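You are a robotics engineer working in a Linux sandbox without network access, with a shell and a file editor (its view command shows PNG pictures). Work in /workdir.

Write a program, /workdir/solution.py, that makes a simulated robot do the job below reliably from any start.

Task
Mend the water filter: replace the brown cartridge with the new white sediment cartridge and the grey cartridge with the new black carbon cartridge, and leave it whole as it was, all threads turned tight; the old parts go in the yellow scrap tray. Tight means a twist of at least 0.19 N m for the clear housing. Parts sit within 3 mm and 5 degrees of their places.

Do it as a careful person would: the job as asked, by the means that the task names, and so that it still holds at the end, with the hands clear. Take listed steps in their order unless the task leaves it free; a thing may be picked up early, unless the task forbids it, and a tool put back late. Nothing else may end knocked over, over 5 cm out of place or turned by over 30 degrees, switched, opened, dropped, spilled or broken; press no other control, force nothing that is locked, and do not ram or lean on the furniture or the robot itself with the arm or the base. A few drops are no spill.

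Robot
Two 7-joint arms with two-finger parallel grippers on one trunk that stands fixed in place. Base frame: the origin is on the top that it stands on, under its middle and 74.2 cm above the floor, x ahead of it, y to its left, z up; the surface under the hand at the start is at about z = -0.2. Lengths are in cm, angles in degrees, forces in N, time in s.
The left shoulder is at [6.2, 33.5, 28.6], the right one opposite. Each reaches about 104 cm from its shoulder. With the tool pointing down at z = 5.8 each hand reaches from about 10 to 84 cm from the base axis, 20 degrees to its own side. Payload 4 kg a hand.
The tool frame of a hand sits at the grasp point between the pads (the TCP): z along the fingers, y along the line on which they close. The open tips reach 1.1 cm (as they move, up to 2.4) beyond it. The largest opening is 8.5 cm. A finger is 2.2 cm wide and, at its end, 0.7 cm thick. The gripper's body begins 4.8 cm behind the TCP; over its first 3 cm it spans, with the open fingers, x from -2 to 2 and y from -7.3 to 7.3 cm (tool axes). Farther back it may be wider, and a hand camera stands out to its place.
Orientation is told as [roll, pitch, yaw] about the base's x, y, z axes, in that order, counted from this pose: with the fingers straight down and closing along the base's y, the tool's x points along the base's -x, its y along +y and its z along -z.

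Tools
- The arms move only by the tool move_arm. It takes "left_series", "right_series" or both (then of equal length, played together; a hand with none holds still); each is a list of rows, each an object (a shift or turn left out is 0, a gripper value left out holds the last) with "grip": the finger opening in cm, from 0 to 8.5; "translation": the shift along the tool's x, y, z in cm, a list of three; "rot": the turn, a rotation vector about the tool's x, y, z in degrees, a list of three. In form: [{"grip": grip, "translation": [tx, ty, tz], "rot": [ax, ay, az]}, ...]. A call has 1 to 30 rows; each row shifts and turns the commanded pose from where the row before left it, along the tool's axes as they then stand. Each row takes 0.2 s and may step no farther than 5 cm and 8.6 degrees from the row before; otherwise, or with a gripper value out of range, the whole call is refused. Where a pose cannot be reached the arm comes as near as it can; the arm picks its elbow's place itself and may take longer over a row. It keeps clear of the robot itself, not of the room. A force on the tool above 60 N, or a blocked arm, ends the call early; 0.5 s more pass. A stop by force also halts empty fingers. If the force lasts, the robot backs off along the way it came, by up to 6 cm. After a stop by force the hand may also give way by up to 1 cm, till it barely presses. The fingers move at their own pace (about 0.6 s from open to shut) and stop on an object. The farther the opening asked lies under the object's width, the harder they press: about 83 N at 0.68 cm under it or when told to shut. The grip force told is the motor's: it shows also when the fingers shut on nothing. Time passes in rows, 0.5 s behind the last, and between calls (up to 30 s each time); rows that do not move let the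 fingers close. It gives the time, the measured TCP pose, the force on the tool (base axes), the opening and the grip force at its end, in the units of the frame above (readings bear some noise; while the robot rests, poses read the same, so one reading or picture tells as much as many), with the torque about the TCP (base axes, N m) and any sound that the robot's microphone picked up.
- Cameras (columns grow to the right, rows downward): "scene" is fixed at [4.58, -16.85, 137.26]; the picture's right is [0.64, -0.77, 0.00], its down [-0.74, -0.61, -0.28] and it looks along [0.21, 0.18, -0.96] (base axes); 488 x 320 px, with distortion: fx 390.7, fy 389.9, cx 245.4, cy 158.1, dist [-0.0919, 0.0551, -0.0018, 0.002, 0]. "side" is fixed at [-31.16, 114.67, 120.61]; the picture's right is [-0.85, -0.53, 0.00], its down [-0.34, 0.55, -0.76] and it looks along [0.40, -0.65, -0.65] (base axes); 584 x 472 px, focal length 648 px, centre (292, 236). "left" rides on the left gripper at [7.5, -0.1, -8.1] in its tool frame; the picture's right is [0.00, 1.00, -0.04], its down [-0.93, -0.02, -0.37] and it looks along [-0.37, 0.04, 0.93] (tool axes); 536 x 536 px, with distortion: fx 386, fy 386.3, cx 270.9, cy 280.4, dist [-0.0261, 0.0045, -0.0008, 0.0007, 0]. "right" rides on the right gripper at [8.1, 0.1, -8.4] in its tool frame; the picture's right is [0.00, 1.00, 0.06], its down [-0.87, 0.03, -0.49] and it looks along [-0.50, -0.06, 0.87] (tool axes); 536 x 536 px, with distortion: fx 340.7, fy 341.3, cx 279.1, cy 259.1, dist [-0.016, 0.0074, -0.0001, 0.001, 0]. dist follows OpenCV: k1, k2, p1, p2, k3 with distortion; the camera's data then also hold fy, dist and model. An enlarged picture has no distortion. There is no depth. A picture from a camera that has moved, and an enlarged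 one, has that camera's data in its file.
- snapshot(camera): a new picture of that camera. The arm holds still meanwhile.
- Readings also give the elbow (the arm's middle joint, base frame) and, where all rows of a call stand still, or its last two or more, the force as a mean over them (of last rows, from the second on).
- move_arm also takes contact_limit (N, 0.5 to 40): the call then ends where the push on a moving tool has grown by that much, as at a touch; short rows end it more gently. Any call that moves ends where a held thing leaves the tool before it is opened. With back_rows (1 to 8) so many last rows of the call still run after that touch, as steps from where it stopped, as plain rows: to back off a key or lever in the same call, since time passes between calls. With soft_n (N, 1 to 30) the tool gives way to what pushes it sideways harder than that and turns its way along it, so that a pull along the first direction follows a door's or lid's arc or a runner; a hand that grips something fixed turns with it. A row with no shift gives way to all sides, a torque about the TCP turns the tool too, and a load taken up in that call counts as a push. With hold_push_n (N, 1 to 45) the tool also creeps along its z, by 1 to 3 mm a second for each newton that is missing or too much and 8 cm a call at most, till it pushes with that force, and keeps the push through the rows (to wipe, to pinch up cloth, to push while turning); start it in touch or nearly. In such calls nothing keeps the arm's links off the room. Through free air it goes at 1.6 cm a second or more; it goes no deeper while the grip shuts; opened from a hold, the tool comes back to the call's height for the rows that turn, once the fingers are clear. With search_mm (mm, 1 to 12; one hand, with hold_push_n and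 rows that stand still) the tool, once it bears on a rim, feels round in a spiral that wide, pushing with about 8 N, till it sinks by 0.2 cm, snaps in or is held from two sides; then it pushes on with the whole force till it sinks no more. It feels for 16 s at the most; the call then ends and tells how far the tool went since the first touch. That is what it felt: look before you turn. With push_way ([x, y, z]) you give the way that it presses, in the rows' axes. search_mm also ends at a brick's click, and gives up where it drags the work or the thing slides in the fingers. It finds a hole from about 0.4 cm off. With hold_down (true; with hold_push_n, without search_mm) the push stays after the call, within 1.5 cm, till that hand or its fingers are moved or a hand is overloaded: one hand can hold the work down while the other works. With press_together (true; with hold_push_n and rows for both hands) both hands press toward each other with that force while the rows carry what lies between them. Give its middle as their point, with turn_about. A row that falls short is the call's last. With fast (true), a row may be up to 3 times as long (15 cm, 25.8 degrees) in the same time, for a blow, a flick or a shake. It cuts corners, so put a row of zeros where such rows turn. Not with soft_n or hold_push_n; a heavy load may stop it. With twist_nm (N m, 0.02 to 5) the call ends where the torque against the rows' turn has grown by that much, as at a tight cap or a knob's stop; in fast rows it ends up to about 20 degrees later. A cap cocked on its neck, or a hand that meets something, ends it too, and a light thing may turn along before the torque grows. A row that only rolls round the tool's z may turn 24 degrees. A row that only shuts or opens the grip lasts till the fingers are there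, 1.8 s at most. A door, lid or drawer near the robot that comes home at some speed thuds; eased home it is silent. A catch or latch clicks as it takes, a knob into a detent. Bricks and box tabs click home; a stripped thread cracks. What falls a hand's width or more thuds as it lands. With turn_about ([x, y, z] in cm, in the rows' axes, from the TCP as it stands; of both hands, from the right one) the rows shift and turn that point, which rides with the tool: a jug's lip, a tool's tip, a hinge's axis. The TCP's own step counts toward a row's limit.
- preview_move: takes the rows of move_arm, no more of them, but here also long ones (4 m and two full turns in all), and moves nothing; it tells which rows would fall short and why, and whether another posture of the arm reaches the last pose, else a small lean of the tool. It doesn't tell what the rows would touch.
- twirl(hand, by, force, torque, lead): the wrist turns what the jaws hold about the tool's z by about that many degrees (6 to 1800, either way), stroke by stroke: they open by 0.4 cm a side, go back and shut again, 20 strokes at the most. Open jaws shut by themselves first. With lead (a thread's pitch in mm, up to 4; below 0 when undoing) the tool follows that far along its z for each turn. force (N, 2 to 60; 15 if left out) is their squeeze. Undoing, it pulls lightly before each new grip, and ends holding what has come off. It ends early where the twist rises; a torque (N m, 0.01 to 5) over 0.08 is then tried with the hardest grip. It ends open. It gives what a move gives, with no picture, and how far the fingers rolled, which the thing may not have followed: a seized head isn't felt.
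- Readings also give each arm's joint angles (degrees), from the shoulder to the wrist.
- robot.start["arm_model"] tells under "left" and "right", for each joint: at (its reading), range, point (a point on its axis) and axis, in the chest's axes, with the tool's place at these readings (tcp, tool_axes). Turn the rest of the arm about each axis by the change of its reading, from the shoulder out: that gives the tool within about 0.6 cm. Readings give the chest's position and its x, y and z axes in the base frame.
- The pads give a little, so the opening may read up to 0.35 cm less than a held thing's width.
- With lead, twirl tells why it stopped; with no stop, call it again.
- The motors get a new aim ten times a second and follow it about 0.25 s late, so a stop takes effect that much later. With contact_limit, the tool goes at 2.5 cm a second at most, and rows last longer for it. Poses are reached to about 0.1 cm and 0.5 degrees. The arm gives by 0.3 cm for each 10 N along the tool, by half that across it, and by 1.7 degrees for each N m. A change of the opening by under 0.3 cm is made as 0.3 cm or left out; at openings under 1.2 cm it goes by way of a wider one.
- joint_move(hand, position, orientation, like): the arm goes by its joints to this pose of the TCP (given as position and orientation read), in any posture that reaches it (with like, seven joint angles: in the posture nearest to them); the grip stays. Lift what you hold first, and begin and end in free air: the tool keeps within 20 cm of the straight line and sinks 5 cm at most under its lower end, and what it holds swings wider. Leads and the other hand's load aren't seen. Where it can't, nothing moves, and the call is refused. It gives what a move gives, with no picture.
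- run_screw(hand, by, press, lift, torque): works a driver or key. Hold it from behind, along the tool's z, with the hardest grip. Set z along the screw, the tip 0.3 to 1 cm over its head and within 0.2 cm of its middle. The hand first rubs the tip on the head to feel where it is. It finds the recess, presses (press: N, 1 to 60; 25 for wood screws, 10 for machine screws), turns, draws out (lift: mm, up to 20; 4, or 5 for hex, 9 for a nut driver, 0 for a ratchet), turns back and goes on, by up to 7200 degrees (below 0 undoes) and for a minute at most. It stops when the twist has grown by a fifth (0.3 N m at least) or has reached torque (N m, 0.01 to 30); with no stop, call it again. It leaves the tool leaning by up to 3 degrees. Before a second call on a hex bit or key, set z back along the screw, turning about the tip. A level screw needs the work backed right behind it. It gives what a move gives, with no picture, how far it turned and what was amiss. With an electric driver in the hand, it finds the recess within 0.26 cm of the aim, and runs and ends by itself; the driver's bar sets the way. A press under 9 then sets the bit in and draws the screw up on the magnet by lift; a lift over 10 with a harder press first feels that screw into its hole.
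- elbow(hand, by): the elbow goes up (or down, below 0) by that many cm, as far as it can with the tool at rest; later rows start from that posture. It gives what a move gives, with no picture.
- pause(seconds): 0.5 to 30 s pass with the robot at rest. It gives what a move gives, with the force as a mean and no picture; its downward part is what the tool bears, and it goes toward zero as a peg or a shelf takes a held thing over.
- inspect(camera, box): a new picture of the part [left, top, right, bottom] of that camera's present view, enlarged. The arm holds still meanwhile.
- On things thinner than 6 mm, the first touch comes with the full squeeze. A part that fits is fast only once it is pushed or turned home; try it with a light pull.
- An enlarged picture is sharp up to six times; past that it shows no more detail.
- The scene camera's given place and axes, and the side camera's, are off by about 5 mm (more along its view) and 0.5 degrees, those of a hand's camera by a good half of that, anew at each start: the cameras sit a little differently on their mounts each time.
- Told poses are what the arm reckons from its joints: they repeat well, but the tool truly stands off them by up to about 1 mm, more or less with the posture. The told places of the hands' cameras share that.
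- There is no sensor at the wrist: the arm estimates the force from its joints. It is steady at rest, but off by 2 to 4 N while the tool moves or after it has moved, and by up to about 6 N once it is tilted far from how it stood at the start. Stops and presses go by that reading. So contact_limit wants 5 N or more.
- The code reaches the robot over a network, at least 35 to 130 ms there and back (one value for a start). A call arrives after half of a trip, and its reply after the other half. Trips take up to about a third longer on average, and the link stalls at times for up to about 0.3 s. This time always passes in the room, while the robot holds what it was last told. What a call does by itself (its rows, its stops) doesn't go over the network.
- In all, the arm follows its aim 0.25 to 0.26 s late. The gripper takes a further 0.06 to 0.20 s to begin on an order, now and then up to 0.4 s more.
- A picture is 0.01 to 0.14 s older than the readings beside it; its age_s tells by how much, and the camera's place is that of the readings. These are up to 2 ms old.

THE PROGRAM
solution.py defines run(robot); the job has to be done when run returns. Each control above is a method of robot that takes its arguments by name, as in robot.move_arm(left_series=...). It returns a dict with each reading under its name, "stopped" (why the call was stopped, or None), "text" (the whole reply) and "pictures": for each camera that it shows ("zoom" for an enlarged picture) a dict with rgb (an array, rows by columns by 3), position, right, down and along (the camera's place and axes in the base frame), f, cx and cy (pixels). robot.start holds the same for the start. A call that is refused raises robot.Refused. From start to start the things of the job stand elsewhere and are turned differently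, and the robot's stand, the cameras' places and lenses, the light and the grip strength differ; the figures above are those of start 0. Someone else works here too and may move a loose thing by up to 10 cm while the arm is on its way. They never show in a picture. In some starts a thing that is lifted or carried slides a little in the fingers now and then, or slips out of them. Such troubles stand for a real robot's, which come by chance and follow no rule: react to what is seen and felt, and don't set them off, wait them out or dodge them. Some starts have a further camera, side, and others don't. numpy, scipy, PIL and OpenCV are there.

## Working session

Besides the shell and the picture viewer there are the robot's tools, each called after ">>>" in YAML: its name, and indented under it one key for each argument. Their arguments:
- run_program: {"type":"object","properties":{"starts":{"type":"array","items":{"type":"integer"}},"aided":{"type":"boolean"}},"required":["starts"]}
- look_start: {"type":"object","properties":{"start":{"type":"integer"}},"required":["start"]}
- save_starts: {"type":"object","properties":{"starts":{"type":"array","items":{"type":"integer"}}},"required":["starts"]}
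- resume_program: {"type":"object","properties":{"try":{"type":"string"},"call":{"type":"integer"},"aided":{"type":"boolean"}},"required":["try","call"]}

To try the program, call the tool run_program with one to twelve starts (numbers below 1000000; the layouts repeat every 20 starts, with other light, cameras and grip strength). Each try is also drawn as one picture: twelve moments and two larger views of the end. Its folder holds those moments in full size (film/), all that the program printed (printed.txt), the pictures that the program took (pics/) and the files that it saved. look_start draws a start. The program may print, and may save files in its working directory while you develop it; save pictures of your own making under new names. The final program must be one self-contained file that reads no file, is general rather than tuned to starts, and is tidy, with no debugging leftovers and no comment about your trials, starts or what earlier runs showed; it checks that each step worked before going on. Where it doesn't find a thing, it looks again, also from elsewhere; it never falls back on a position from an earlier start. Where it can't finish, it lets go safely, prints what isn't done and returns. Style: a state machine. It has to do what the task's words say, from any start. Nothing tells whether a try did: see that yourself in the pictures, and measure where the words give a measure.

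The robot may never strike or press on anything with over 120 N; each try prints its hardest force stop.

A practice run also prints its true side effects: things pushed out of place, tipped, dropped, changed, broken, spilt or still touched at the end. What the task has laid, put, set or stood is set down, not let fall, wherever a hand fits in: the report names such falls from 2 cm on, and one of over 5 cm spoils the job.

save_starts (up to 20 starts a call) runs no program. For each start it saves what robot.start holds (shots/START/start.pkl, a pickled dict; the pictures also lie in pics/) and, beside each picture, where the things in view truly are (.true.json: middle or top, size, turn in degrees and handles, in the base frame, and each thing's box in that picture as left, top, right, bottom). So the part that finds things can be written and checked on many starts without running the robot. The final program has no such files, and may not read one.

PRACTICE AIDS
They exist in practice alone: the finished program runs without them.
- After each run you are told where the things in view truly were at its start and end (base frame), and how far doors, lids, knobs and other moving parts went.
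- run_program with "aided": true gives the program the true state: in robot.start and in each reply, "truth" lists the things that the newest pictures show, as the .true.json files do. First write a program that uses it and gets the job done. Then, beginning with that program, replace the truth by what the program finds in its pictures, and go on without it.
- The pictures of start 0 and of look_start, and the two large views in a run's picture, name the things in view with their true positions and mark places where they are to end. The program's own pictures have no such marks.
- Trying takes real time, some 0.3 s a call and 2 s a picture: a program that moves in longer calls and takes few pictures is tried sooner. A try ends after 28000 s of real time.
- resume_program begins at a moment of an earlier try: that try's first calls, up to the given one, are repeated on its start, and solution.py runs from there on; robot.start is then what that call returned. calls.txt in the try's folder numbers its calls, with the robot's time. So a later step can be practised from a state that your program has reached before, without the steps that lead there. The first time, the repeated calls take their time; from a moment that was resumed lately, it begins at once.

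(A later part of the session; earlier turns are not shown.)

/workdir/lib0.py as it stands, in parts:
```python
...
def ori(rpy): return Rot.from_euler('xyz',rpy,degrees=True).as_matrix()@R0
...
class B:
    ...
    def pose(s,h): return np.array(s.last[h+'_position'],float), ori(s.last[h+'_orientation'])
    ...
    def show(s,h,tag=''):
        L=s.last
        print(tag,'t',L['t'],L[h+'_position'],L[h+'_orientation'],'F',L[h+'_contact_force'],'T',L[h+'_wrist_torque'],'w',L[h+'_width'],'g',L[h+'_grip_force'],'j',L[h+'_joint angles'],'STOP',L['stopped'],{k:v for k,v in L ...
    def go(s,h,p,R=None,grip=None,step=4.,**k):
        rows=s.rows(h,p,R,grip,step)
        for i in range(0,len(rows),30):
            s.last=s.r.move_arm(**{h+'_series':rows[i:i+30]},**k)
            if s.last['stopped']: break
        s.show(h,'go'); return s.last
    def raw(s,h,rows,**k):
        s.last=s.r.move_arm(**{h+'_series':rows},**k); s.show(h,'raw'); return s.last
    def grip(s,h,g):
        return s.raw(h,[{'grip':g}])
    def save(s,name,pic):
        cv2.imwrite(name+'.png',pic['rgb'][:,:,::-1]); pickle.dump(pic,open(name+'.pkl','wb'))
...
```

View /workdir/view/a.png

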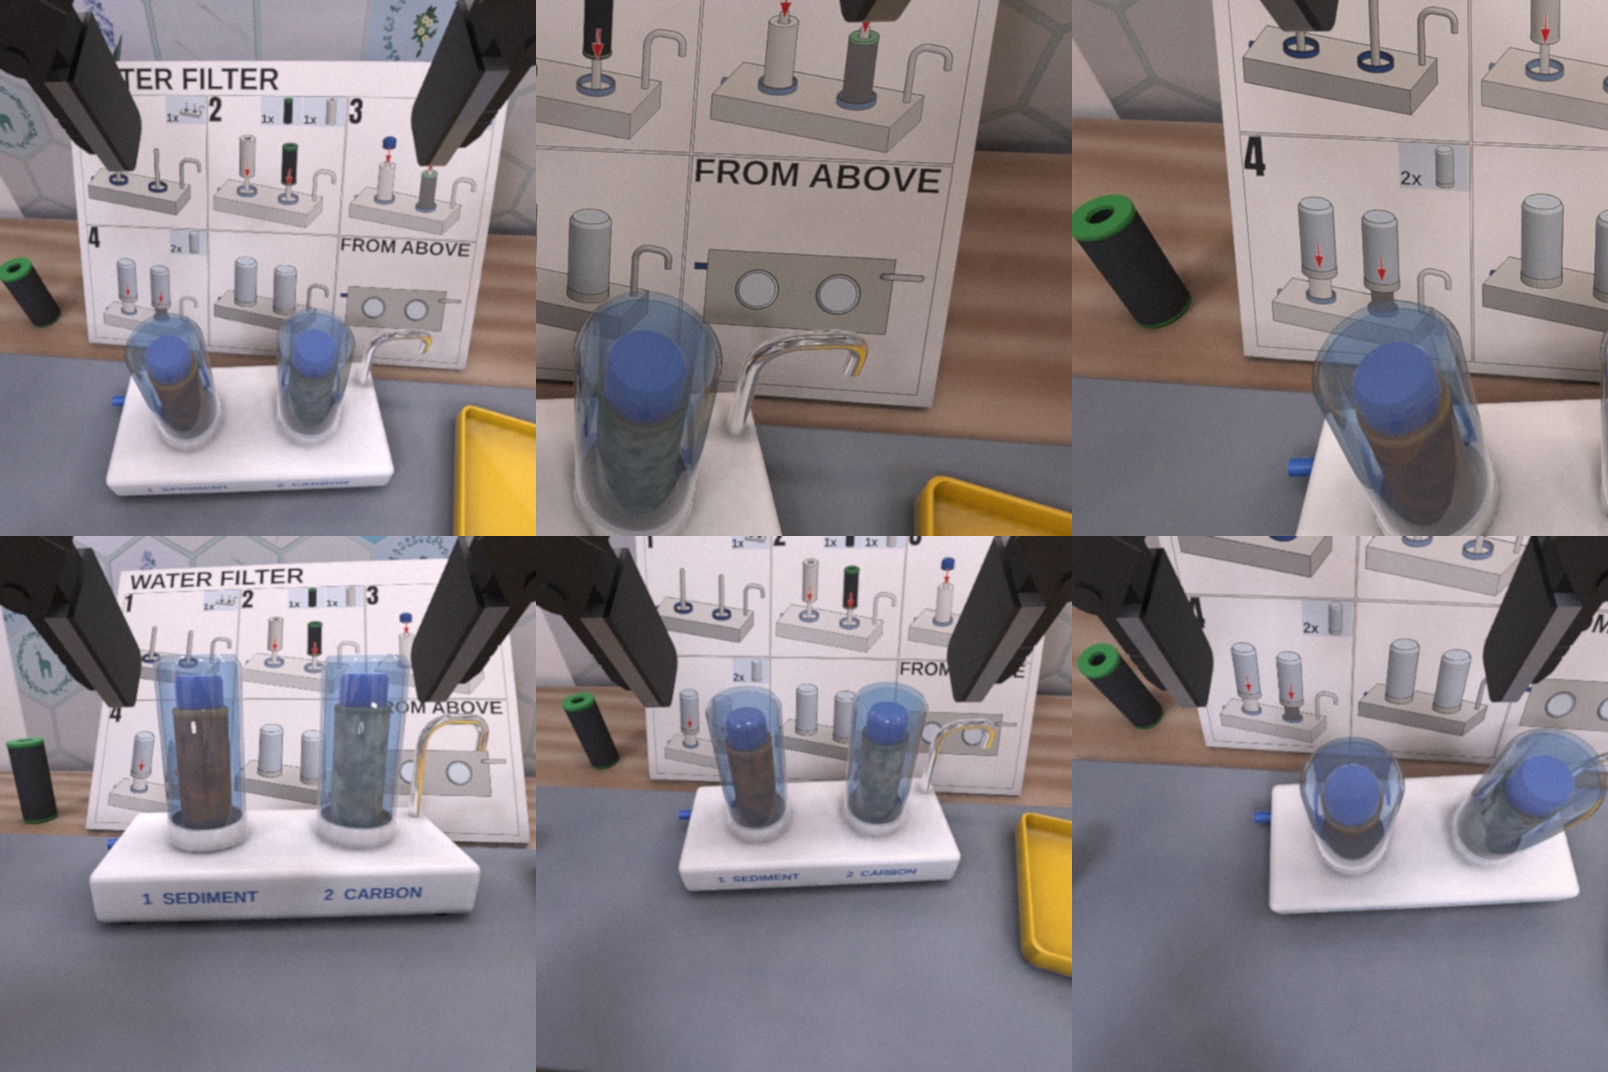

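```bash
cd /workdir; cat >> lib0.py <<'E'
def tr(robot,cam='side',names=('clear housing','blue end cap','brown cartridge','grey cartridge','white sediment cartridge','black carbon cartridge','water filter base')):
    r=robot.snapshot(camera=cam)
    T=r['truth']
    if isinstance(T,dict): T=T['things']
    print('   TRUTH',[(t['name'][:7],t['centre'],t['yaw'],t['tilt']) for t in T if t['name'] in names])
    return r
def extra(r):
    return [l for l in r['text'].split('\n') if not l.startswith(('left_','right_','chest','t:'))]
E
sed -i "s/,{k:v for k,v in L.items() if not k.startswith.*/,extra(L))/" lib0.py
cat lib0.py > solution.py; cat >> solution.py <<'E'
def run(robot):
    b=B(robot)
    b.go('right',[30,-35,35])
    x,y=36.8,7.7
    b.go('left',[x,y,22],ori([0,0,0]))
    b.go('left',[x,y,14],ori([0,0,0]))
    N=('clear housing','water filter base')
    tr(robot,names=N)
    for i in range(4):
        b.last=robot.twirl(hand='left',by=-360,force=30,lead=-3); b.show('left','twirl')
        tr(robot,names=N)
        if b.last['left_grip_force']>5: break
E
```

```text
(no output)
```

>>> run_program:
  starts: [0]
  aided: true

```text
start 0: the program ran to its end; ended at 61 s after 8 calls; force stops 0; side effects: wf housing0 is still touched; picture: runs/004_start0/film.png
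truly, at the start (base frame, cm): white sediment cartridge middle [32.7, 34.4, 5.2], turned -34.0 degrees; black carbon cartridge middle [51.3, 29.2, 4.2], turned -144.0 degrees; blue end cap middle [36.8, 7.7, 14.2], turned -87.0 degrees; clear housing middle [36.8, 7.7, 10.5], turned 164.0 degrees; blue end cap middle [37.3, -2.5, 14.2], turned -87.0 degrees; clear housing middle [37.3, -2.5, 10.4], turned -18.0 degrees; brown cartridge middle [36.8, 7.7, 8.9], turned -87.0 degrees; grey cartridge middle [37.3, -2.5, 8.9], turned -87.0 degrees; scrap top [30.2, -20.8, 1.2], turned 71.0 degrees; water filter leaflet middle [55.3, 0.5, 13.1], turned -94.0 degrees; water filter base middle [37.1, 1.5, 7.7], turned -87.0 degrees; yellow scrap tray middle [30.2, -20.8, 2.0], turned 71.0 degrees; grey board middle [30.7, 3.5, 0.3], turned -94.0 degrees
truly, at the end (base frame, cm): white sediment cartridge middle [32.7, 34.4, 5.2], turned -34.0 degrees; black carbon cartridge middle [51.3, 29.2, 4.2], turned -144.0 degrees; blue end cap middle [36.7, 7.7, 14.2], turned -87.0 degrees; clear housing middle [36.7, 7.6, 11.6], turned 164.0 degrees; blue end cap middle [37.3, -2.5, 14.2], turned -87.0 degrees; clear housing middle [37.3, -2.5, 10.4], turned -18.0 degrees; brown cartridge middle [36.7, 7.7, 8.9], turned -87.0 degrees; grey cartridge middle [37.3, -2.5, 8.9], turned -87.0 degrees; scrap top [30.2, -20.8, 1.2], turned 71.0 degrees; water filter base middle [37.1, 1.5, 7.7], turned -87.0 degrees; grey board middle [30.7, 3.5, 0.3], turned -94.0 degrees; water filter leaflet middle [55.3, 0.5, 13.1], turned -94.0 degrees; yellow scrap tray middle [30.2, -20.8, 2.0], turned 71.0 degrees
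go t 2.9 [29.89, -35.04, 35.03] [0.1, -0.1, 0.1] F [1.0, 0.4, 0.1] T [0.0, 0.2, -0.22] w 8.52 g 0.0 j [32.7, -12.7, 29.3, 108.1, 6.1, 83.0, 175.3] STOP None ["right joints allow a turn about the tool's z of: [360.0, 0.0]"]
go t 4.8 [36.76, 7.63, 21.95] [0.2, 0.2, 0.0] F [0.6, -0.2, 0.0] T [0.14, -0.02, 0.08] w 8.52 g 0.0 j [26.5, 18.8, -16.8, 101.9, 6.1, 60.5, 134.4] STOP None ["left joints allow a turn about the tool's z of: [100.0, -360.0]"]
go t 5.8 [36.84, 7.75, 14.01] [0.0, 0.0, 0.0] F [0.5, 0.1, 0.9] T [0.2, -0.04, 0.1] w 8.52 g 0.1 j [27.4, 25.6, -16.0, 109.4, 9.5, 46.3, 131.5] STOP None ["left joints allow a turn about the tool's z of: [100.0, -360.0]"]
   TRUTH [('clear h', [36.8, 7.7, 10.5], 164.0, 0), ('clear h', [37.3, -2.5, 10.4], -18.0, 0), ('water f', [37.1, 1.5, 7.7], -87.0, 0)]
twirl t 34.0 [36.83, 7.72, 14.37] [-0.1, 0.5, -179.9] F [0.7, 0.4, 1.2] T [0.17, 0.09, 0.06] w 6.6 g 0.1 j [54.4, 24.3, 20.2, 110.5, -10.8, 46.7, -28.6] STOP None ['fingers rolled: -360.0', 'strokes: 3']
   TRUTH [('clear h', [36.8, 7.7, 10.8], 164.0, 0), ('clear h', [37.3, -2.5, 10.4], -18.0, 0), ('water f', [37.1, 1.5, 7.7], -87.0, 0)]
twirl t 60.9 [36.74, 7.65, 15.25] [0.3, -0.1, 0.2] F [-0.7, 0.0, 0.2] T [0.13, -0.1, -0.05] w 5.36 g 81.2 j [87.8, 42.9, 77.7, 110.6, -46.0, 66.7, -172.3] STOP it has come off its thread and is still held ['fingers rolled: -360.0', 'strokes: 3', 'stopped: it has come off its thread and is still held']
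   TRUTH [('clear h', [36.7, 7.6, 11.6], 164.0, 1), ('clear h', [37.3, -2.5, 10.4], -18.0, 0), ('water f', [37.1, 1.5, 7.7], -87.0, 0)]
```

```bash
cd /workdir; cat runs/004_start0/calls.txt; cat lib0.py > solution.py; cat >> solution.py <<'E'
def run(robot):
    b=B(robot); h='left'
    x,y=36.75,7.7
    p,R=b.pose(h)
    b.save('a0',robot.snapshot(camera='left')['pictures']['left'])
    b.go(h,[x,y,27],ori([0,0,0]),step=1.5)
    b.last=robot.pause(seconds=1); b.show(h,'pause')
    b.save('a1',robot.snapshot(camera='left')['pictures']['left'])
    b.go(h,[24,12,27])
    b.go(h,[24,12,11.5])
    b.go(h,[24,12,9],step=0.2,contact_limit=5)
    tr(robot,names=('clear housing',))
    b.grip(h,8.5)
    b.go(h,[24,12,20],ori([0,0,0]))
    b.go(h,[x,y,20])
    b.save('a2',robot.snapshot(camera='left')['pictures']['left'])
    b.go(h,[x,y,15.6],grip=4.5)
    b.save('a3',robot.snapshot(camera='left')['pictures']['left'])
    b.grip(h,2.4)
    b.save('a4',robot.snapshot(camera='left')['pictures']['left'])
    for i in range(6):
        b.raw(h,[{'translation':[0,0,-0.15]}])
        tr(robot,'left',names=('blue end cap','water filter base'))
    b.save('a5',robot.snapshot(camera='left')['pictures']['left'])
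E
cat > mo.py <<'E'
import cv2,numpy as np,sys,glob
d=sorted(glob.glob('runs/*'))[-1] if sys.argv[1]=='-' else glob.glob('runs/'+sys.argv[1]+'*')[0]
names=sys.argv[2:]
I=[]
for n in names:
    for f in sorted(glob.glob(f'{d}/{n}.png')):
        i=cv2.imread(f)
        if i.shape[:2]==(536,536): i=cv2.rotate(i,cv2.ROTATE_180)
        k=536/max(i.shape[:2]); i=cv2.resize(i,None,fx=k,fy=k); c=np.zeros((536,536,3),np.uint8); c[:i.shape[0],:i.shape[1]]=i[:536,:536]
        cv2.putText(c,f.split('/')[-1],(5,525),0,0.7,(0,0,255),2); I.append(c)
n=min(3,len(I)) if len(I)<10 else 4
while len(I)%n: I.append(I[0]*0)
M=np.vstack([np.hstack(I[i:i+n]) for i in range(0,len(I),n)])
k=min(1,1400/M.shape[1]); cv2.imwrite('view/a.png',cv2.resize(M,None,fx=k,fy=k,interpolation=cv2.INTER_AREA))
E
```

```text
1 2.9 s move_arm
2 4.8 s move_arm
3 5.8 s move_arm
4 5.9 s snapshot
5 34.0 s twirl
6 34.1 s snapshot
7 60.9 s twirl
8 61.0 s snapshot
```

>>> resume_program:
  try: "004_start0"
  call: 8
  aided: true

```text
start 0: the program ran to its end; ended at 84 s after 29 calls; force stops 0; side effects: wf worn sediment is still touched; wf cap0 is still touched; picture: runs/005_start0/film.png
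truly, at the start (base frame, cm): white sediment cartridge middle [32.7, 34.4, 5.2], turned -34.0 degrees; black carbon cartridge middle [51.3, 29.2, 4.2], turned -144.0 degrees; blue end cap middle [36.8, 7.7, 14.2], turned -87.0 degrees; clear housing middle [36.8, 7.7, 10.5], turned 164.0 degrees; blue end cap middle [37.3, -2.5, 14.2], turned -87.0 degrees; clear housing middle [37.3, -2.5, 10.4], turned -18.0 degrees; brown cartridge middle [36.8, 7.7, 8.9], turned -87.0 degrees; grey cartridge middle [37.3, -2.5, 8.9], turned -87.0 degrees; scrap top [30.2, -20.8, 1.2], turned 71.0 degrees; water filter leaflet middle [55.3, 0.5, 13.1], turned -94.0 degrees; water filter base middle [37.1, 1.5, 7.7], turned -87.0 degrees; yellow scrap tray middle [30.2, -20.8, 2.0], turned 71.0 degrees; grey board middle [30.7, 3.5, 0.3], turned -94.0 degrees
truly, at the end (base frame, cm): white sediment cartridge middle [32.7, 34.4, 5.2], turned -34.0 degrees; black carbon cartridge middle [51.3, 29.2, 4.2], turned -144.0 degrees; blue end cap middle [36.8, 7.7, 14.8], turned -86.0 degrees; clear housing middle [24.0, 12.0, 6.6], turned 164.0 degrees; blue end cap middle [37.6, -2.5, 14.6], turned -86.0 degrees; clear housing middle [37.5, -2.4, 10.8], turned -17.0 degrees; brown cartridge middle [36.7, 7.7, 9.5], turned -86.0 degrees; grey cartridge middle [37.5, -2.4, 9.3], turned -86.0 degrees; scrap top [30.2, -20.8, 1.2], turned 71.0 degrees; water filter base middle [37.2, 1.7, 8.1], turned -86.0 degrees; grey board middle [30.7, 3.5, 0.3], turned -94.0 degrees; water filter leaflet middle [55.3, 0.5, 13.1], turned -94.0 degrees; yellow scrap tray middle [30.2, -20.8, 2.0], turned 71.0 degrees
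 ["left joints allow a turn about the tool's z of: [360.0, -30.0]"]
raw t 77.9 [36.74, 7.71, 15.63] [0.2, -0.1, -0.3] F [0.0, 0.2, 1.7] T [0.29, -0.07, 0.25] w 2.96 g 48.2 j [87.5, 70.5, 108.4, 110.4, -65.0, 99.2, -151.5] STOP None ["left joints allow a turn about the tool's z of: [360.0, -30.0]"]
raw t 78.8 [36.74, 7.71, 15.63] [0.1, -0.1, -0.3] F [0.4, 0.1, -1.4] T [0.28, -0.07, 0.24] w 2.96 g 48.1 j [87.5, 70.5, 108.4, 110.4, -65.0, 99.2, -151.5] STOP None ["left joints allow a turn about the tool's z of: [360.0, -30.0]"]
   TRUTH [('blue en', [36.7, 7.7, 14.2], -87.0, 0), ('blue en', [37.3, -2.5, 14.2], -87.0, 0), ('water f', [37.1, 1.5, 7.7], -87.0, 0)]
raw t 79.8 [36.72, 7.68, 15.7] [0.2, -0.1, -0.3] F [0.6, -1.3, -6.3] T [0.36, -0.02, 0.27] w 2.96 g 48.3 j [87.6, 70.5, 108.4, 110.3, -64.9, 99.2, -151.7] STOP None ["left joints allow a turn about the tool's z of: [360.0, -30.0]"]
   TRUTH [('blue en', [36.7, 7.6, 14.3], -87.0, 0), ('blue en', [37.3, -2.5, 14.3], -87.0, 0), ('water f', [37.1, 1.5, 7.7], -87.0, 0)]
raw t 80.8 [36.72, 7.72, 15.82] [0.7, -0.1, -0.3] F [0.6, -0.4, -6.8] T [0.63, 0.02, 0.2] w 2.96 g 48.1 j [87.7, 70.5, 108.6, 109.9, -64.5, 99.3, -152.0] STOP None ["left joints allow a turn about the tool's z of: [360.0, -30.0]"]
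   TRUTH [('blue en', [36.7, 7.7, 14.5], -87.0, 1), ('blue en', [37.3, -2.5, 14.3], -87.0, 1), ('water f', [37.1, 1.6, 7.8], -87.0, 1)]
raw t 81.7 [36.69, 7.73, 15.97] [0.9, 0.0, -0.3] F [0.2, -0.4, -8.0] T [0.76, -0.1, 0.1] w 2.96 g 48.2 j [87.7, 70.5, 108.7, 109.7, -64.2, 99.4, -152.2] STOP None ["left joints allow a turn about the tool's z of: [360.0, -30.0]"]
   TRUTH [('blue en', [36.7, 7.7, 14.6], -87.0, 1), ('blue en', [37.3, -2.4, 14.4], -87.0, 1), ('water f', [37.0, 1.7, 7.9], -87.0, 1)]
raw t 82.7 [36.77, 7.7, 16.06] [0.9, 0.0, -0.3] F [0.7, -0.3, -8.5] T [0.81, 0.04, 0.08] w 2.96 g 48.0 j [87.7, 70.4, 108.7, 109.4, -64.1, 99.5, -152.3] STOP None ["left joints allow a turn about the tool's z of: [360.0, -30.0]"]
   TRUTH [('blue en', [36.8, 7.7, 14.7], -86.0, 1), ('blue en', [37.5, -2.5, 14.5], -86.0, 1), ('water f', [37.2, 1.7, 8.0], -86.0, 1)]
raw t 83.6 [36.75, 7.74, 16.19] [0.9, 0.0, -0.3] F [0.7, 0.0, -9.0] T [0.82, 0.08, 0.09] w 2.96 g 47.8 j [87.7, 70.2, 108.8, 109.4, -64.0, 99.6, -152.3] STOP None ["left joints allow a turn about the tool's z of: [360.0, -30.0]"]
   TRUTH [('blue en', [36.8, 7.7, 14.8], -86.0, 1), ('blue en', [37.5, -2.5, 14.6], -86.0, 1), ('water f', [37.2, 1.7, 8.1], -86.0, 1)]
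```

```bash
cd /workdir; python3 mo.py - 'a?'; cat $(ls -d runs/* | tail -1)/printed.txt | head -12 | cut -c1-260
```

```text
go t 63.4 [36.74, 7.66, 27.02] [0.0, 0.2, 0.2] F [0.3, 0.6, -1.3] T [0.12, -0.06, 0.13] w 5.36 g 81.9 j [92.3, 47.6, 102.6, 98.3, -46.3, 93.7, -167.9] STOP None ["left joints allow a turn about the tool's z of: [360.0, -20.0]"]
pause t 65.0 [36.73, 7.66, 27.01] [0.0, 0.2, 0.2] F [0.3, 0.5, -1.3] T [0.14, -0.05, 0.13] w 5.36 g 81.6 j [92.4, 47.6, 102.6, 98.3, -46.2, 93.7, -167.9] STOP None []
go t 67.4 [23.98, 12.0, 26.96] [-0.1, 0.0, 0.2] F [0.3, -2.0, -0.5] T [0.54, -0.17, 0.01] w 5.36 g 81.6 j [105.7, 59.9, 131.6, 116.8, -42.5, 106.8, -150.1] STOP None ["left joints allow a turn about the tool's z of: [0.0, -30.0]"]
go t 69.0 [23.95, 12.16, 11.51] [0.0, 0.1, 0.2] F [0.1, 0.5, 0.6] T [0.21, -0.2, 0.17] w 5.36 g 82.0 j [101.1, 74.9, 117.0, 134.7, -60.1, 97.5, -141.0] STOP None ["left joints allow a turn about the tool's z of: [360.0, -40.0]"]
go t 71.4 [23.97, 12.0, 10.34] [0.0, 0.1, 0.1] F [-0.2, 0.6, 1.1] T [-0.02, -0.1, 0.04] w 5.36 g 81.6 j [100.9, 76.3, 115.3, 135.4, -62.2, 97.1, -140.8] STOP stopped in row 9 (left hand): the force on the tool changed by as much as was asked; the commanded pos
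   TRUTH [('clear h', [24.0, 12.0, 6.6], 164.0, 0), ('clear h', [37.3, -2.5, 10.4], -18.0, 0)]
raw t 72.8 [23.97, 12.01, 10.34] [0.0, 0.2, 0.2] F [0.0, 0.7, 0.7] T [-0.04, -0.12, 0.04] w 8.48 g 0.1 j [100.9, 76.3, 115.3, 135.4, -62.2, 97.1, -140.8] STOP None ["left joints allow a turn about the tool's z of: [360.0, -40.0]"]
go t 74.0 [23.96, 12.08, 20.02] [-0.2, -0.3, -0.4] F [-0.2, 0.4, -1.8] T [0.13, -0.27, -0.12] w 8.48 g 0.1 j [103.0, 67.7, 127.8, 126.2, -49.1, 103.5, -143.7] STOP None ["left joints allow a turn about the tool's z of: [0.0, -40.0]"]
go t 75.4 [36.8, 7.71, 19.9] [0.0, 0.1, -0.3] F [-0.1, 0.5, 0.4] T [0.3, -0.12, 0.07] w 8.48 g 0.0 j [87.6, 66.3, 111.3, 106.3, -60.6, 102.0, -153.4] STOP None ["left joints allow a turn about the tool's z of: [360.0, -20.0]"]
go t 76.5 [36.76, 7.73, 15.6] [-0.1, -0.1, -0.3] F [-0.3, 0.5, 1.0] T [0.23, -0.14, 0.24] w 4.48 g 0.0 j [87.4, 70.4, 108.3, 110.6, -65.1, 99.1, -151.4] STOP None ["left joints allow a turn about the tool's z of: [360.0, -30.0]"]
raw t 77.9 [36.74, 7.71, 15.63] [0.2, -0.1, -0.3] F [0.0, 0.2, 1.7] T [0.29, -0.07, 0.25] w 2.96 g 48.2 j [87.5, 70.5, 108.4, 110.4, -65.0, 99.2, -151.5] STOP None ["left joints allow a turn about the tool's z of: [360.0, -30.0]"]
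raw t 78.8 [36.74, 7.71, 15.63] [0.1, -0.1, -0.3] F [0.4, 0.1, -1.4] T [0.28, -0.07, 0.24] w 2.96 g 48.1 j [87.5, 70.5, 108.4, 110.4, -65.0, 99.2, -151.5] STOP None ["left joints allow a turn about the tool's z of: [360.0, -30.0]"]
```

View /workdir/view/a.png

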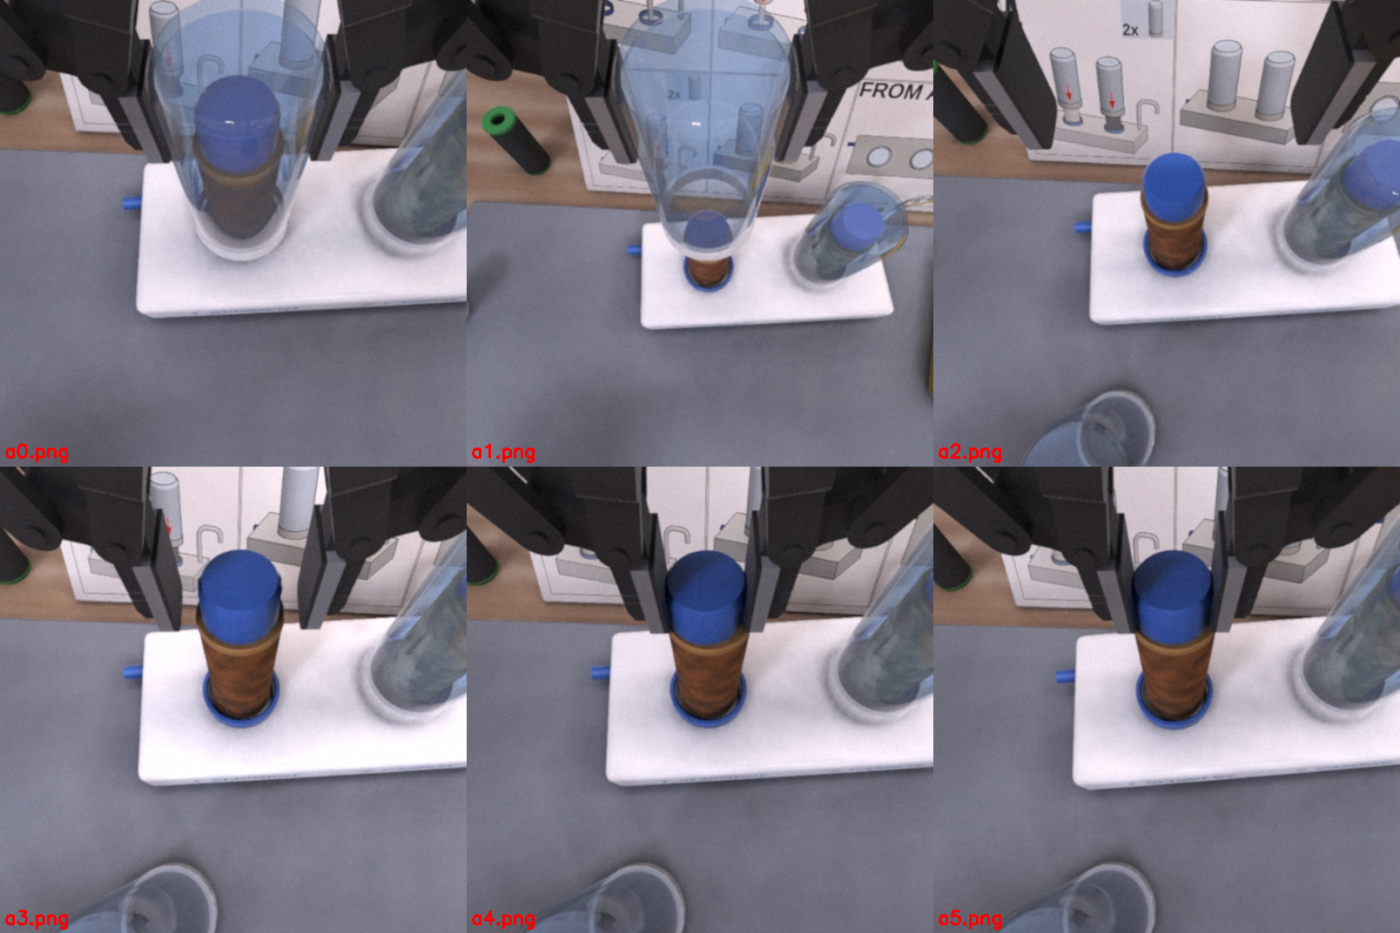

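```bash
cd /workdir; python3 - <<'E'
s=open('lib0.py').read()
s=s.replace("return [l for l in r['text'].split('\\n') if not l.startswith(('left_','right_','chest','t:'))]","return [l for l in r['text'].split('\\n') if not l.startswith(('left_','right_','chest','t:','stopped')) and 'joints allow' not in l]")
s=s.replace("'j',L[h+'_joint angles'],","'j',[round(a) for a in L[h+'_joint angles']] if tag!='raw' else '',")
s+='''
def down(yaw,tilt=0,az=0):
    """tool leaning by tilt with the wrist toward azimuth az"""
    a=np.radians(az); ax=np.array([-np.sin(a),np.cos(a),0])
    return Rot.from_rotvec(ax*np.radians(tilt)).as_matrix()@ori([0,0,yaw])
'''
open('lib0.py','w').write(s)
E
cat lib0.py > solution.py; cat >> solution.py <<'E'
def run(robot):
    b=B(robot); h='left'
    x,y=36.75,7.7
    b.go('right',[30,-25,35],down(-60))
    b.go(h,[x,y,22],down(20))
    b.raw(h,[{'rot':[0,0,-0.01]}])
    b.go(h,[x,y,14],down(20))
    N=('clear housing','water filter base')
    for k in range(3):
        b.grip(h,4.9)
        for j in range(4):
            b.raw(h,[{'rot':[0,0,-20],'translation':[0,0,-0.3*20/360]}]*3)
            tr(robot,'left',names=N)
        if k==2: break
        b.grip(h,6.5)
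        b.raw(h,[{'rot':[0,0,20]}]*12)
    b.go(h,[x,y,27],step=1.5)
    b.go(h,[24,22,27],down(180))
    b.go(h,[24,22,11.5])
    b.go(h,[24,22,9],step=0.2,contact_limit=5)
    b.grip(h,8.5)
    b.go(h,[24,22,20],down(180))
    b.go(h,[x,y,20],down(270))
    b.go(h,[x,y,15.9],down(270),grip=4.5)
    b.go('right',[28,0,20],down(0,45,195)@Rot.from_euler('z',90,degrees=True).as_matrix(),grip=0)
    b.save('a0',robot.snapshot(camera='side')['pictures']['side'])
    b.save('a1',robot.snapshot(camera='scene')['pictures']['scene'])
    b.save('a2',robot.snapshot(camera='left')['pictures']['left'])
    b.save('a3',robot.snapshot(camera='right')['pictures']['right'])
E
```

```text
(no output)
```

>>> run_program:
  starts: [0]
  aided: true

```text
start 0: the program ran to its end; ended at 58 s after 48 calls; force stops 0; side effects: the hand isn't clear of wf worn sediment; picture: runs/006_start0/film.png
truly, at the start (base frame, cm): white sediment cartridge middle [32.7, 34.4, 5.2], turned -34.0 degrees; black carbon cartridge middle [51.3, 29.2, 4.2], turned -144.0 degrees; blue end cap middle [36.8, 7.7, 14.2], turned -87.0 degrees; clear housing middle [36.8, 7.7, 10.5], turned 164.0 degrees; blue end cap middle [37.3, -2.5, 14.2], turned -87.0 degrees; clear housing middle [37.3, -2.5, 10.4], turned -18.0 degrees; brown cartridge middle [36.8, 7.7, 8.9], turned -87.0 degrees; grey cartridge middle [37.3, -2.5, 8.9], turned -87.0 degrees; scrap top [30.2, -20.8, 1.2], turned 71.0 degrees; water filter leaflet middle [55.3, 0.5, 13.1], turned -94.0 degrees; water filter base middle [37.1, 1.5, 7.7], turned -87.0 degrees; yellow scrap tray middle [30.2, -20.8, 2.0], turned 71.0 degrees; grey board middle [30.7, 3.5, 0.3], turned -94.0 degrees
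truly, at the end (base frame, cm): white sediment cartridge middle [32.8, 34.4, 5.2], turned -34.0 degrees; black carbon cartridge middle [51.3, 29.2, 4.2], turned -144.0 degrees; blue end cap middle [36.6, 7.6, 14.2], turned -87.0 degrees; clear housing middle [24.1, 22.0, 6.6], turned 84.0 degrees; blue end cap middle [37.2, -2.6, 14.2], turned -87.0 degrees; clear housing middle [37.2, -2.6, 10.4], turned -18.0 degrees; brown cartridge middle [36.6, 7.6, 8.9], turned -87.0 degrees; grey cartridge middle [37.2, -2.6, 8.9], turned -87.0 degrees; scrap top [30.2, -20.8, 1.2], turned 71.0 degrees; water filter base middle [36.9, 1.5, 7.7], turned -87.0 degrees; grey board middle [30.7, 3.5, 0.3], turned -94.0 degrees; water filter leaflet middle [55.3, 0.5, 13.1], turned -94.0 degrees; yellow scrap tray middle [30.2, -20.8, 2.0], turned 71.0 degrees
.58] [0.1, 0.4, 79.9] F [0.8, 3.4, 1.4] T [0.06, 0.06, -0.03] w 5.32 g 39.4 j  STOP None []
   TRUTH [('clear h', [36.6, 7.6, 10.9], -16.0, 0), ('clear h', [37.2, -2.6, 10.4], -18.0, 0), ('water f', [36.9, 1.5, 7.7], -87.0, 0)]
raw t 35.3 [36.63, 7.7, 14.61] [0.1, -0.3, 140.3] F [-1.6, 3.5, 0.5] T [0.28, 0.01, 0.07] w 5.32 g 38.3 j  STOP None []
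   TRUTH [('clear h', [36.7, 7.5, 11.0], 45.0, 1), ('clear h', [37.2, -2.6, 10.4], -18.0, 0), ('water f', [36.9, 1.5, 7.7], -87.0, 0)]
raw t 36.8 [36.67, 7.61, 14.72] [-0.1, -0.3, -160.0] F [-1.7, 0.5, 0.4] T [0.34, 0.07, 0.03] w 5.32 g 39.5 j  STOP None []
   TRUTH [('clear h', [36.7, 7.6, 11.0], 104.0, 1), ('clear h', [37.2, -2.6, 10.4], -18.0, 0), ('water f', [36.9, 1.5, 7.7], -87.0, 0)]
raw t 38.2 [36.73, 7.68, 14.78] [-0.2, -0.2, -100.0] F [-0.9, 0.9, -0.8] T [-0.1, -0.35, 0.14] w 5.32 g 38.8 j  STOP None []
   TRUTH [('clear h', [36.7, 7.7, 11.1], 164.0, 2), ('clear h', [37.2, -2.6, 10.4], -18.0, 0), ('water f', [36.9, 1.5, 7.7], -87.0, 0)]
go t 40.8 [36.78, 7.69, 27.02] [-0.2, -0.2, -100.0] F [0.1, -0.3, -0.2] T [0.31, -0.06, 0.04] w 5.32 g 39.2 j [90, 53, 109, 98, -51, 100, -62] STOP None []
go t 43.7 [23.93, 22.02, 26.98] [-0.1, -0.2, -179.8] F [0.4, 0.5, 0.9] T [0.05, 0.0, -0.03] w 5.32 g 38.9 j [128, 30, 133, 125, -22, 78, 14] STOP None []
go t 45.1 [24.14, 22.01, 11.56] [0.0, -0.1, -179.8] F [-0.1, 0.4, 0.4] T [-0.05, 0.0, -0.04] w 5.32 g 39.6 j [97, 29, 92, 145, -44, 45, 29] STOP None []
go t 47.8 [24.14, 21.97, 10.35] [-0.2, -0.1, 179.9] F [0.4, 0.2, 0.3] T [0.18, 0.16, -0.14] w 5.32 g 39.1 j [47, 11, 18, 145, -8, 25, -22] STOP stopped in row 8 (left hand): the force on the tool changed by as much as was asked; the commanded pose now lies on the row's line, as far along as the tool got []
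raw t 49.0 [24.14, 21.97, 10.34] [-0.2, -0.1, 179.8] F [0.2, 0.3, 0.3] T [0.19, 0.19, -0.14] w 8.52 g 0.1 j  STOP None []
go t 50.2 [23.85, 22.09, 20.09] [0.2, 0.3, -179.7] F [0.2, -0.5, 0.3] T [0.33, -0.27, -0.14] w 8.52 g 0.1 j [50, -6, 18, 134, 2, 52, -35] STOP None []
go t 53.2 [36.77, 7.63, 19.85] [-0.1, 0.2, -90.1] F [-0.7, -0.3, 0.8] T [0.16, -0.25, 0.1] w 8.52 g 0.0 j [58, 20, 24, 105, -9, 57, -120] STOP None []
go t 54.5 [36.73, 7.7, 15.9] [0.1, -0.2, -89.8] F [1.2, 0.7, -0.1] T [0.05, 0.1, -0.02] w 4.52 g 0.0 j [56, 23, 23, 109, -12, 50, -118] STOP None []
go t 56.9 [28.13, 0.0, 19.99] [44.0, 10.3, -86.0] F [-0.4, -0.3, 0.8] T [0.09, 0.23, 0.01] w 0.0 g 63.8 j [-39, -42, -95, 132, -28, 14, 45] STOP None []
```

```bash
cd /workdir; python3 mo.py - 'a?'; cat $(ls -d runs/* | tail -1)/printed.txt | head -28 | cut -c1-130
```

```text
go t 2.2 [29.92, -24.99, 35.0] [0.3, -0.1, -60.1] F [-0.3, 1.3, 0.0] T [-0.21, 0.01, -0.02] w 8.52 g 0.0 j [-8, -8, -22, 106, -3, 
go t 4.2 [36.71, 7.71, 21.95] [0.2, -0.2, 20.0] F [0.7, 0.2, 0.8] T [0.03, -0.18, 0.04] w 8.52 g 0.1 j [28, 18, -15, 102, 6, 60, 1
raw t 5.0 [36.73, 7.73, 22.0] [0.1, -0.2, 20.0] F [0.6, 0.2, 0.9] T [0.03, -0.19, 0.04] w 8.52 g 0.0 j  STOP None []
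go t 6.2 [36.75, 7.66, 14.0] [0.0, 0.3, 20.0] F [-0.5, 0.1, 1.2] T [0.16, -0.23, 0.02] w 8.52 g 0.1 j [29, 26, -14, 109, 8, 46, 11
raw t 7.9 [36.7, 7.68, 14.01] [0.0, 0.3, 20.0] F [-0.4, 0.3, 1.0] T [0.13, -0.24, 0.03] w 5.36 g 39.4 j  STOP None []
raw t 9.2 [36.81, 7.63, 14.07] [-0.1, 0.4, 80.5] F [1.1, -1.0, 0.6] T [-0.01, -0.21, 0.1] w 5.36 g 39.3 j  STOP None []
   TRUTH [('clear h', [36.8, 7.7, 10.6], -135.0, 0), ('clear h', [37.3, -2.5, 10.4], -18.0, 0), ('water f', [37.1, 1.5, 7.7], -87.
raw t 10.7 [36.65, 7.61, 14.14] [-0.2, 0.3, 140.5] F [-0.8, 1.8, 0.7] T [0.33, -0.3, -0.09] w 5.36 g 39.6 j  STOP None []
   TRUTH [('clear h', [36.5, 7.6, 10.6], -76.0, 0), ('clear h', [37.2, -2.5, 10.4], -17.0, 0), ('water f', [36.9, 1.5, 7.7], -86.0
raw t 12.2 [36.6, 7.75, 14.22] [-0.2, 0.1, -159.8] F [-2.1, 4.8, 0.3] T [0.11, -0.04, 0.13] w 5.36 g 39.5 j  STOP None []
   TRUTH [('clear h', [36.4, 7.7, 10.7], -16.0, 0), ('clear h', [36.9, -2.5, 10.4], -18.0, 0), ('water f', [36.7, 1.5, 7.7], -87.0
raw t 14.0 [36.69, 7.84, 14.28] [-0.3, 0.2, -100.0] F [-1.7, 4.0, 2.1] T [0.49, 0.26, 0.2] w 5.36 g 39.9 j  STOP None []
   TRUTH [('clear h', [36.6, 7.7, 10.7], 44.0, 0), ('clear h', [37.0, -2.5, 10.4], -19.0, 0), ('water f', [36.8, 1.5, 7.7], -88.0,
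raw t 15.5 [36.62, 7.79, 14.26] [0.0, 0.2, -99.8] F [1.5, -0.4, 1.6] T [0.28, 0.23, 0.17] w 6.52 g 0.2 j  STOP None []
raw t 19.1 [36.78, 7.67, 14.31] [-0.2, -0.1, 19.9] F [-0.5, 0.3, 0.7] T [0.26, -0.17, 0.08] w 6.52 g 0.0 j  STOP None []
raw t 20.7 [36.74, 7.75, 14.32] [0.0, 0.1, 19.9] F [-1.1, 3.4, 1.9] T [0.37, -0.34, 0.04] w 5.24 g 31.2 j  STOP None []
raw t 22.0 [36.62, 7.89, 14.38] [0.1, 0.1, 80.0] F [-2.0, 5.0, 0.6] T [0.21, -0.41, -0.01] w 5.24 g 31.2 j  STOP None []
   TRUTH [('clear h', [36.5, 7.7, 10.8], 105.0, 0), ('clear h', [37.0, -2.5, 10.4], -19.0, 0), ('water f', [36.8, 1.5, 7.7], -88.0
raw t 23.4 [36.59, 7.81, 14.47] [0.2, -0.3, 140.0] F [-3.7, 2.7, 4.2] T [0.57, -0.24, -0.14] w 5.24 g 31.5 j  STOP None []
   TRUTH [('clear h', [36.6, 7.7, 10.8], 165.0, 1), ('clear h', [37.1, -2.5, 10.4], -19.0, 1), ('water f', [36.9, 1.5, 7.7], -88.0
raw t 24.9 [36.56, 7.57, 14.55] [-0.1, -0.3, -160.3] F [-3.8, -1.9, 2.7] T [0.58, 0.12, -0.11] w 5.24 g 31.4 j  STOP None []
   TRUTH [('clear h', [36.6, 7.6, 10.9], -136.0, 0), ('clear h', [37.2, -2.6, 10.4], -18.0, 0), ('water f', [37.0, 1.5, 7.7], -87.
raw t 26.6 [36.67, 7.47, 14.57] [0.0, -0.4, -100.3] F [-2.7, -3.2, 0.5] T [-0.03, -0.41, 0.11] w 5.24 g 31.2 j  STOP None []
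   TRUTH [('clear h', [36.6, 7.6, 10.9], -76.0, 0), ('clear h', [37.2, -2.5, 10.4], -18.0, 0), ('water f', [37.0, 1.5, 7.7], -87.0
raw t 27.7 [36.71, 7.68, 14.55] [-0.3, -0.1, -100.1] F [-0.5, -0.1, 0.1] T [0.14, -0.23, 0.23] w 6.56 g 0.1 j  STOP None []
raw t 31.3 [36.82, 7.67, 14.53] [-0.1, 0.1, 20.1] F [-0.1, -0.3, 0.5] T [0.2, -0.06, 0.18] w 6.56 g 0.1 j  STOP None []
raw t 32.5 [36.78, 7.69, 14.53] [0.0, 0.0, 20.2] F [1.6, 1.8, 0.4] T [0.17, -0.07, 0.19] w 5.32 g 38.8 j  STOP None []
raw t 33.8 [36.68, 7.81, 14.58] [0.1, 0.4, 79.9] F [0.8, 3.4, 1.4] T [0.06, 0.06, -0.03] w 5.32 g 39.4 j  STOP None []
```

View /workdir/view/a.png

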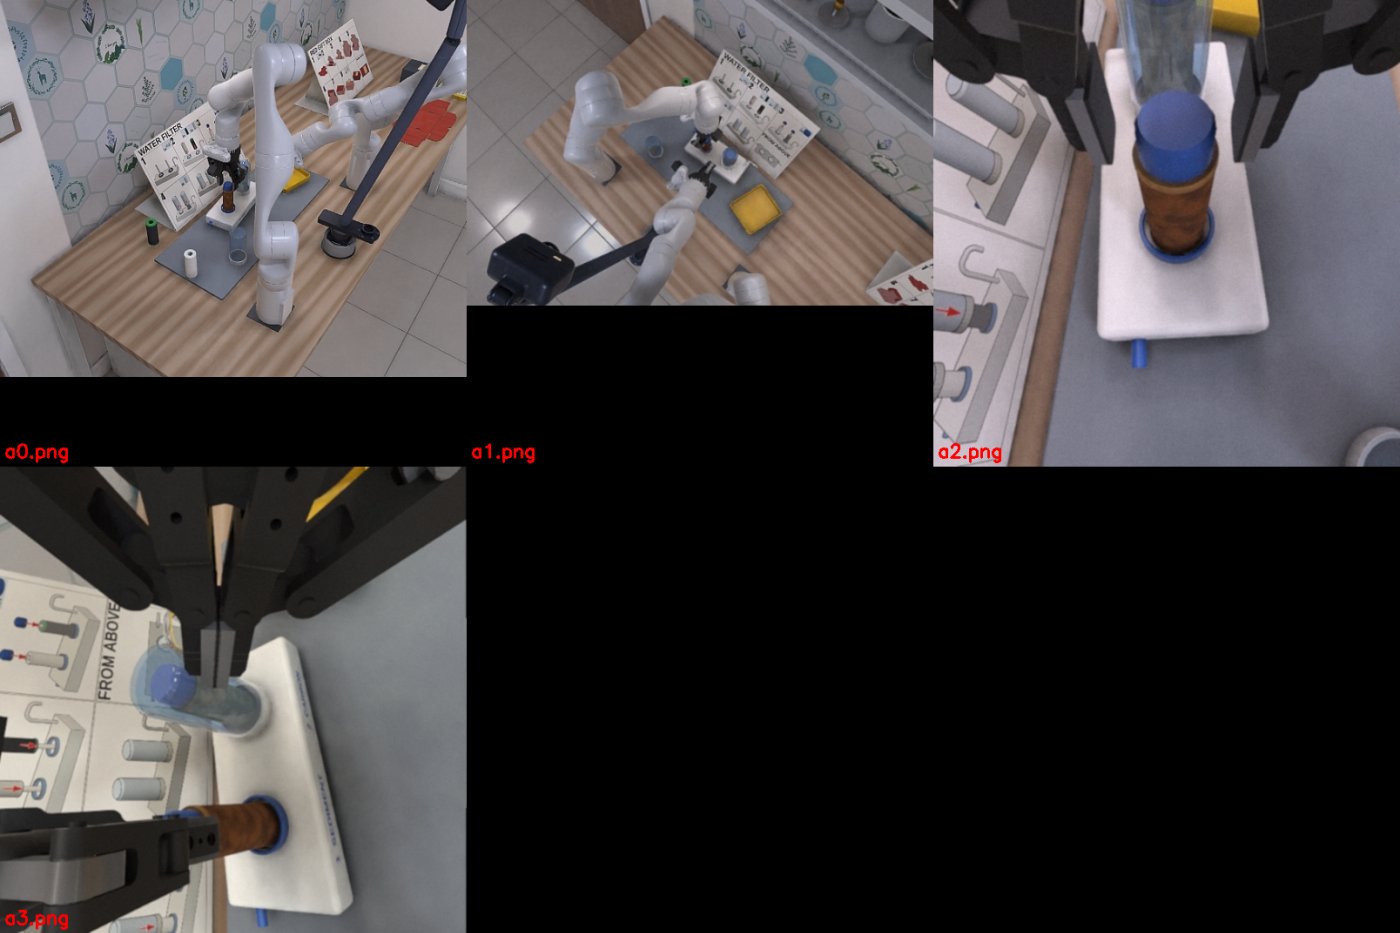

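```bash
cd /workdir; cat lib0.py > solution.py; cat >> solution.py <<'E'
def run(robot):
    b=B(robot); h='left'
    x,y=36.62,7.62
    R=down(0,45,190)@Rot.from_euler('z',80,degrees=True).as_matrix()
    tip=np.array([34.5,2.4,4.5])
    b.go('right',tip-R[:,2]*2.4+[-3,0,4],R)
    b.go('right',tip-R[:,2]*2.4+[0,0,1.2],R)
    pw=list(map(float,R.T@[0,0,-1]))
    b.raw('right',[{}]*12,hold_push_n=25,push_way=pw,hold_down=True)
    b.go(h,[x,y,15.9],down(270))
    b.grip(h,2.2)
    b.save('a0',robot.snapshot(camera='side')['pictures']['side'])
    b.save('a2',robot.snapshot(camera='left')['pictures']['left'])
    b.save('a3',robot.snapshot(camera='right')['pictures']['right'])
    for i in range(9):
        b.raw(h,[{'translation':[0,0,-0.2]}]); print(b.last['right_contact_force'])
        if i%3==2: tr(robot,'left',names=('blue end cap','water filter base'))
    b.raw(h,[{'translation':[0,0,-0.5]}]*6)
    b.save('a4',robot.snapshot(camera='left')['pictures']['left'])
    b.save('a5',robot.snapshot(camera='right')['pictures']['right'])
E
```

```text
(no output)
```

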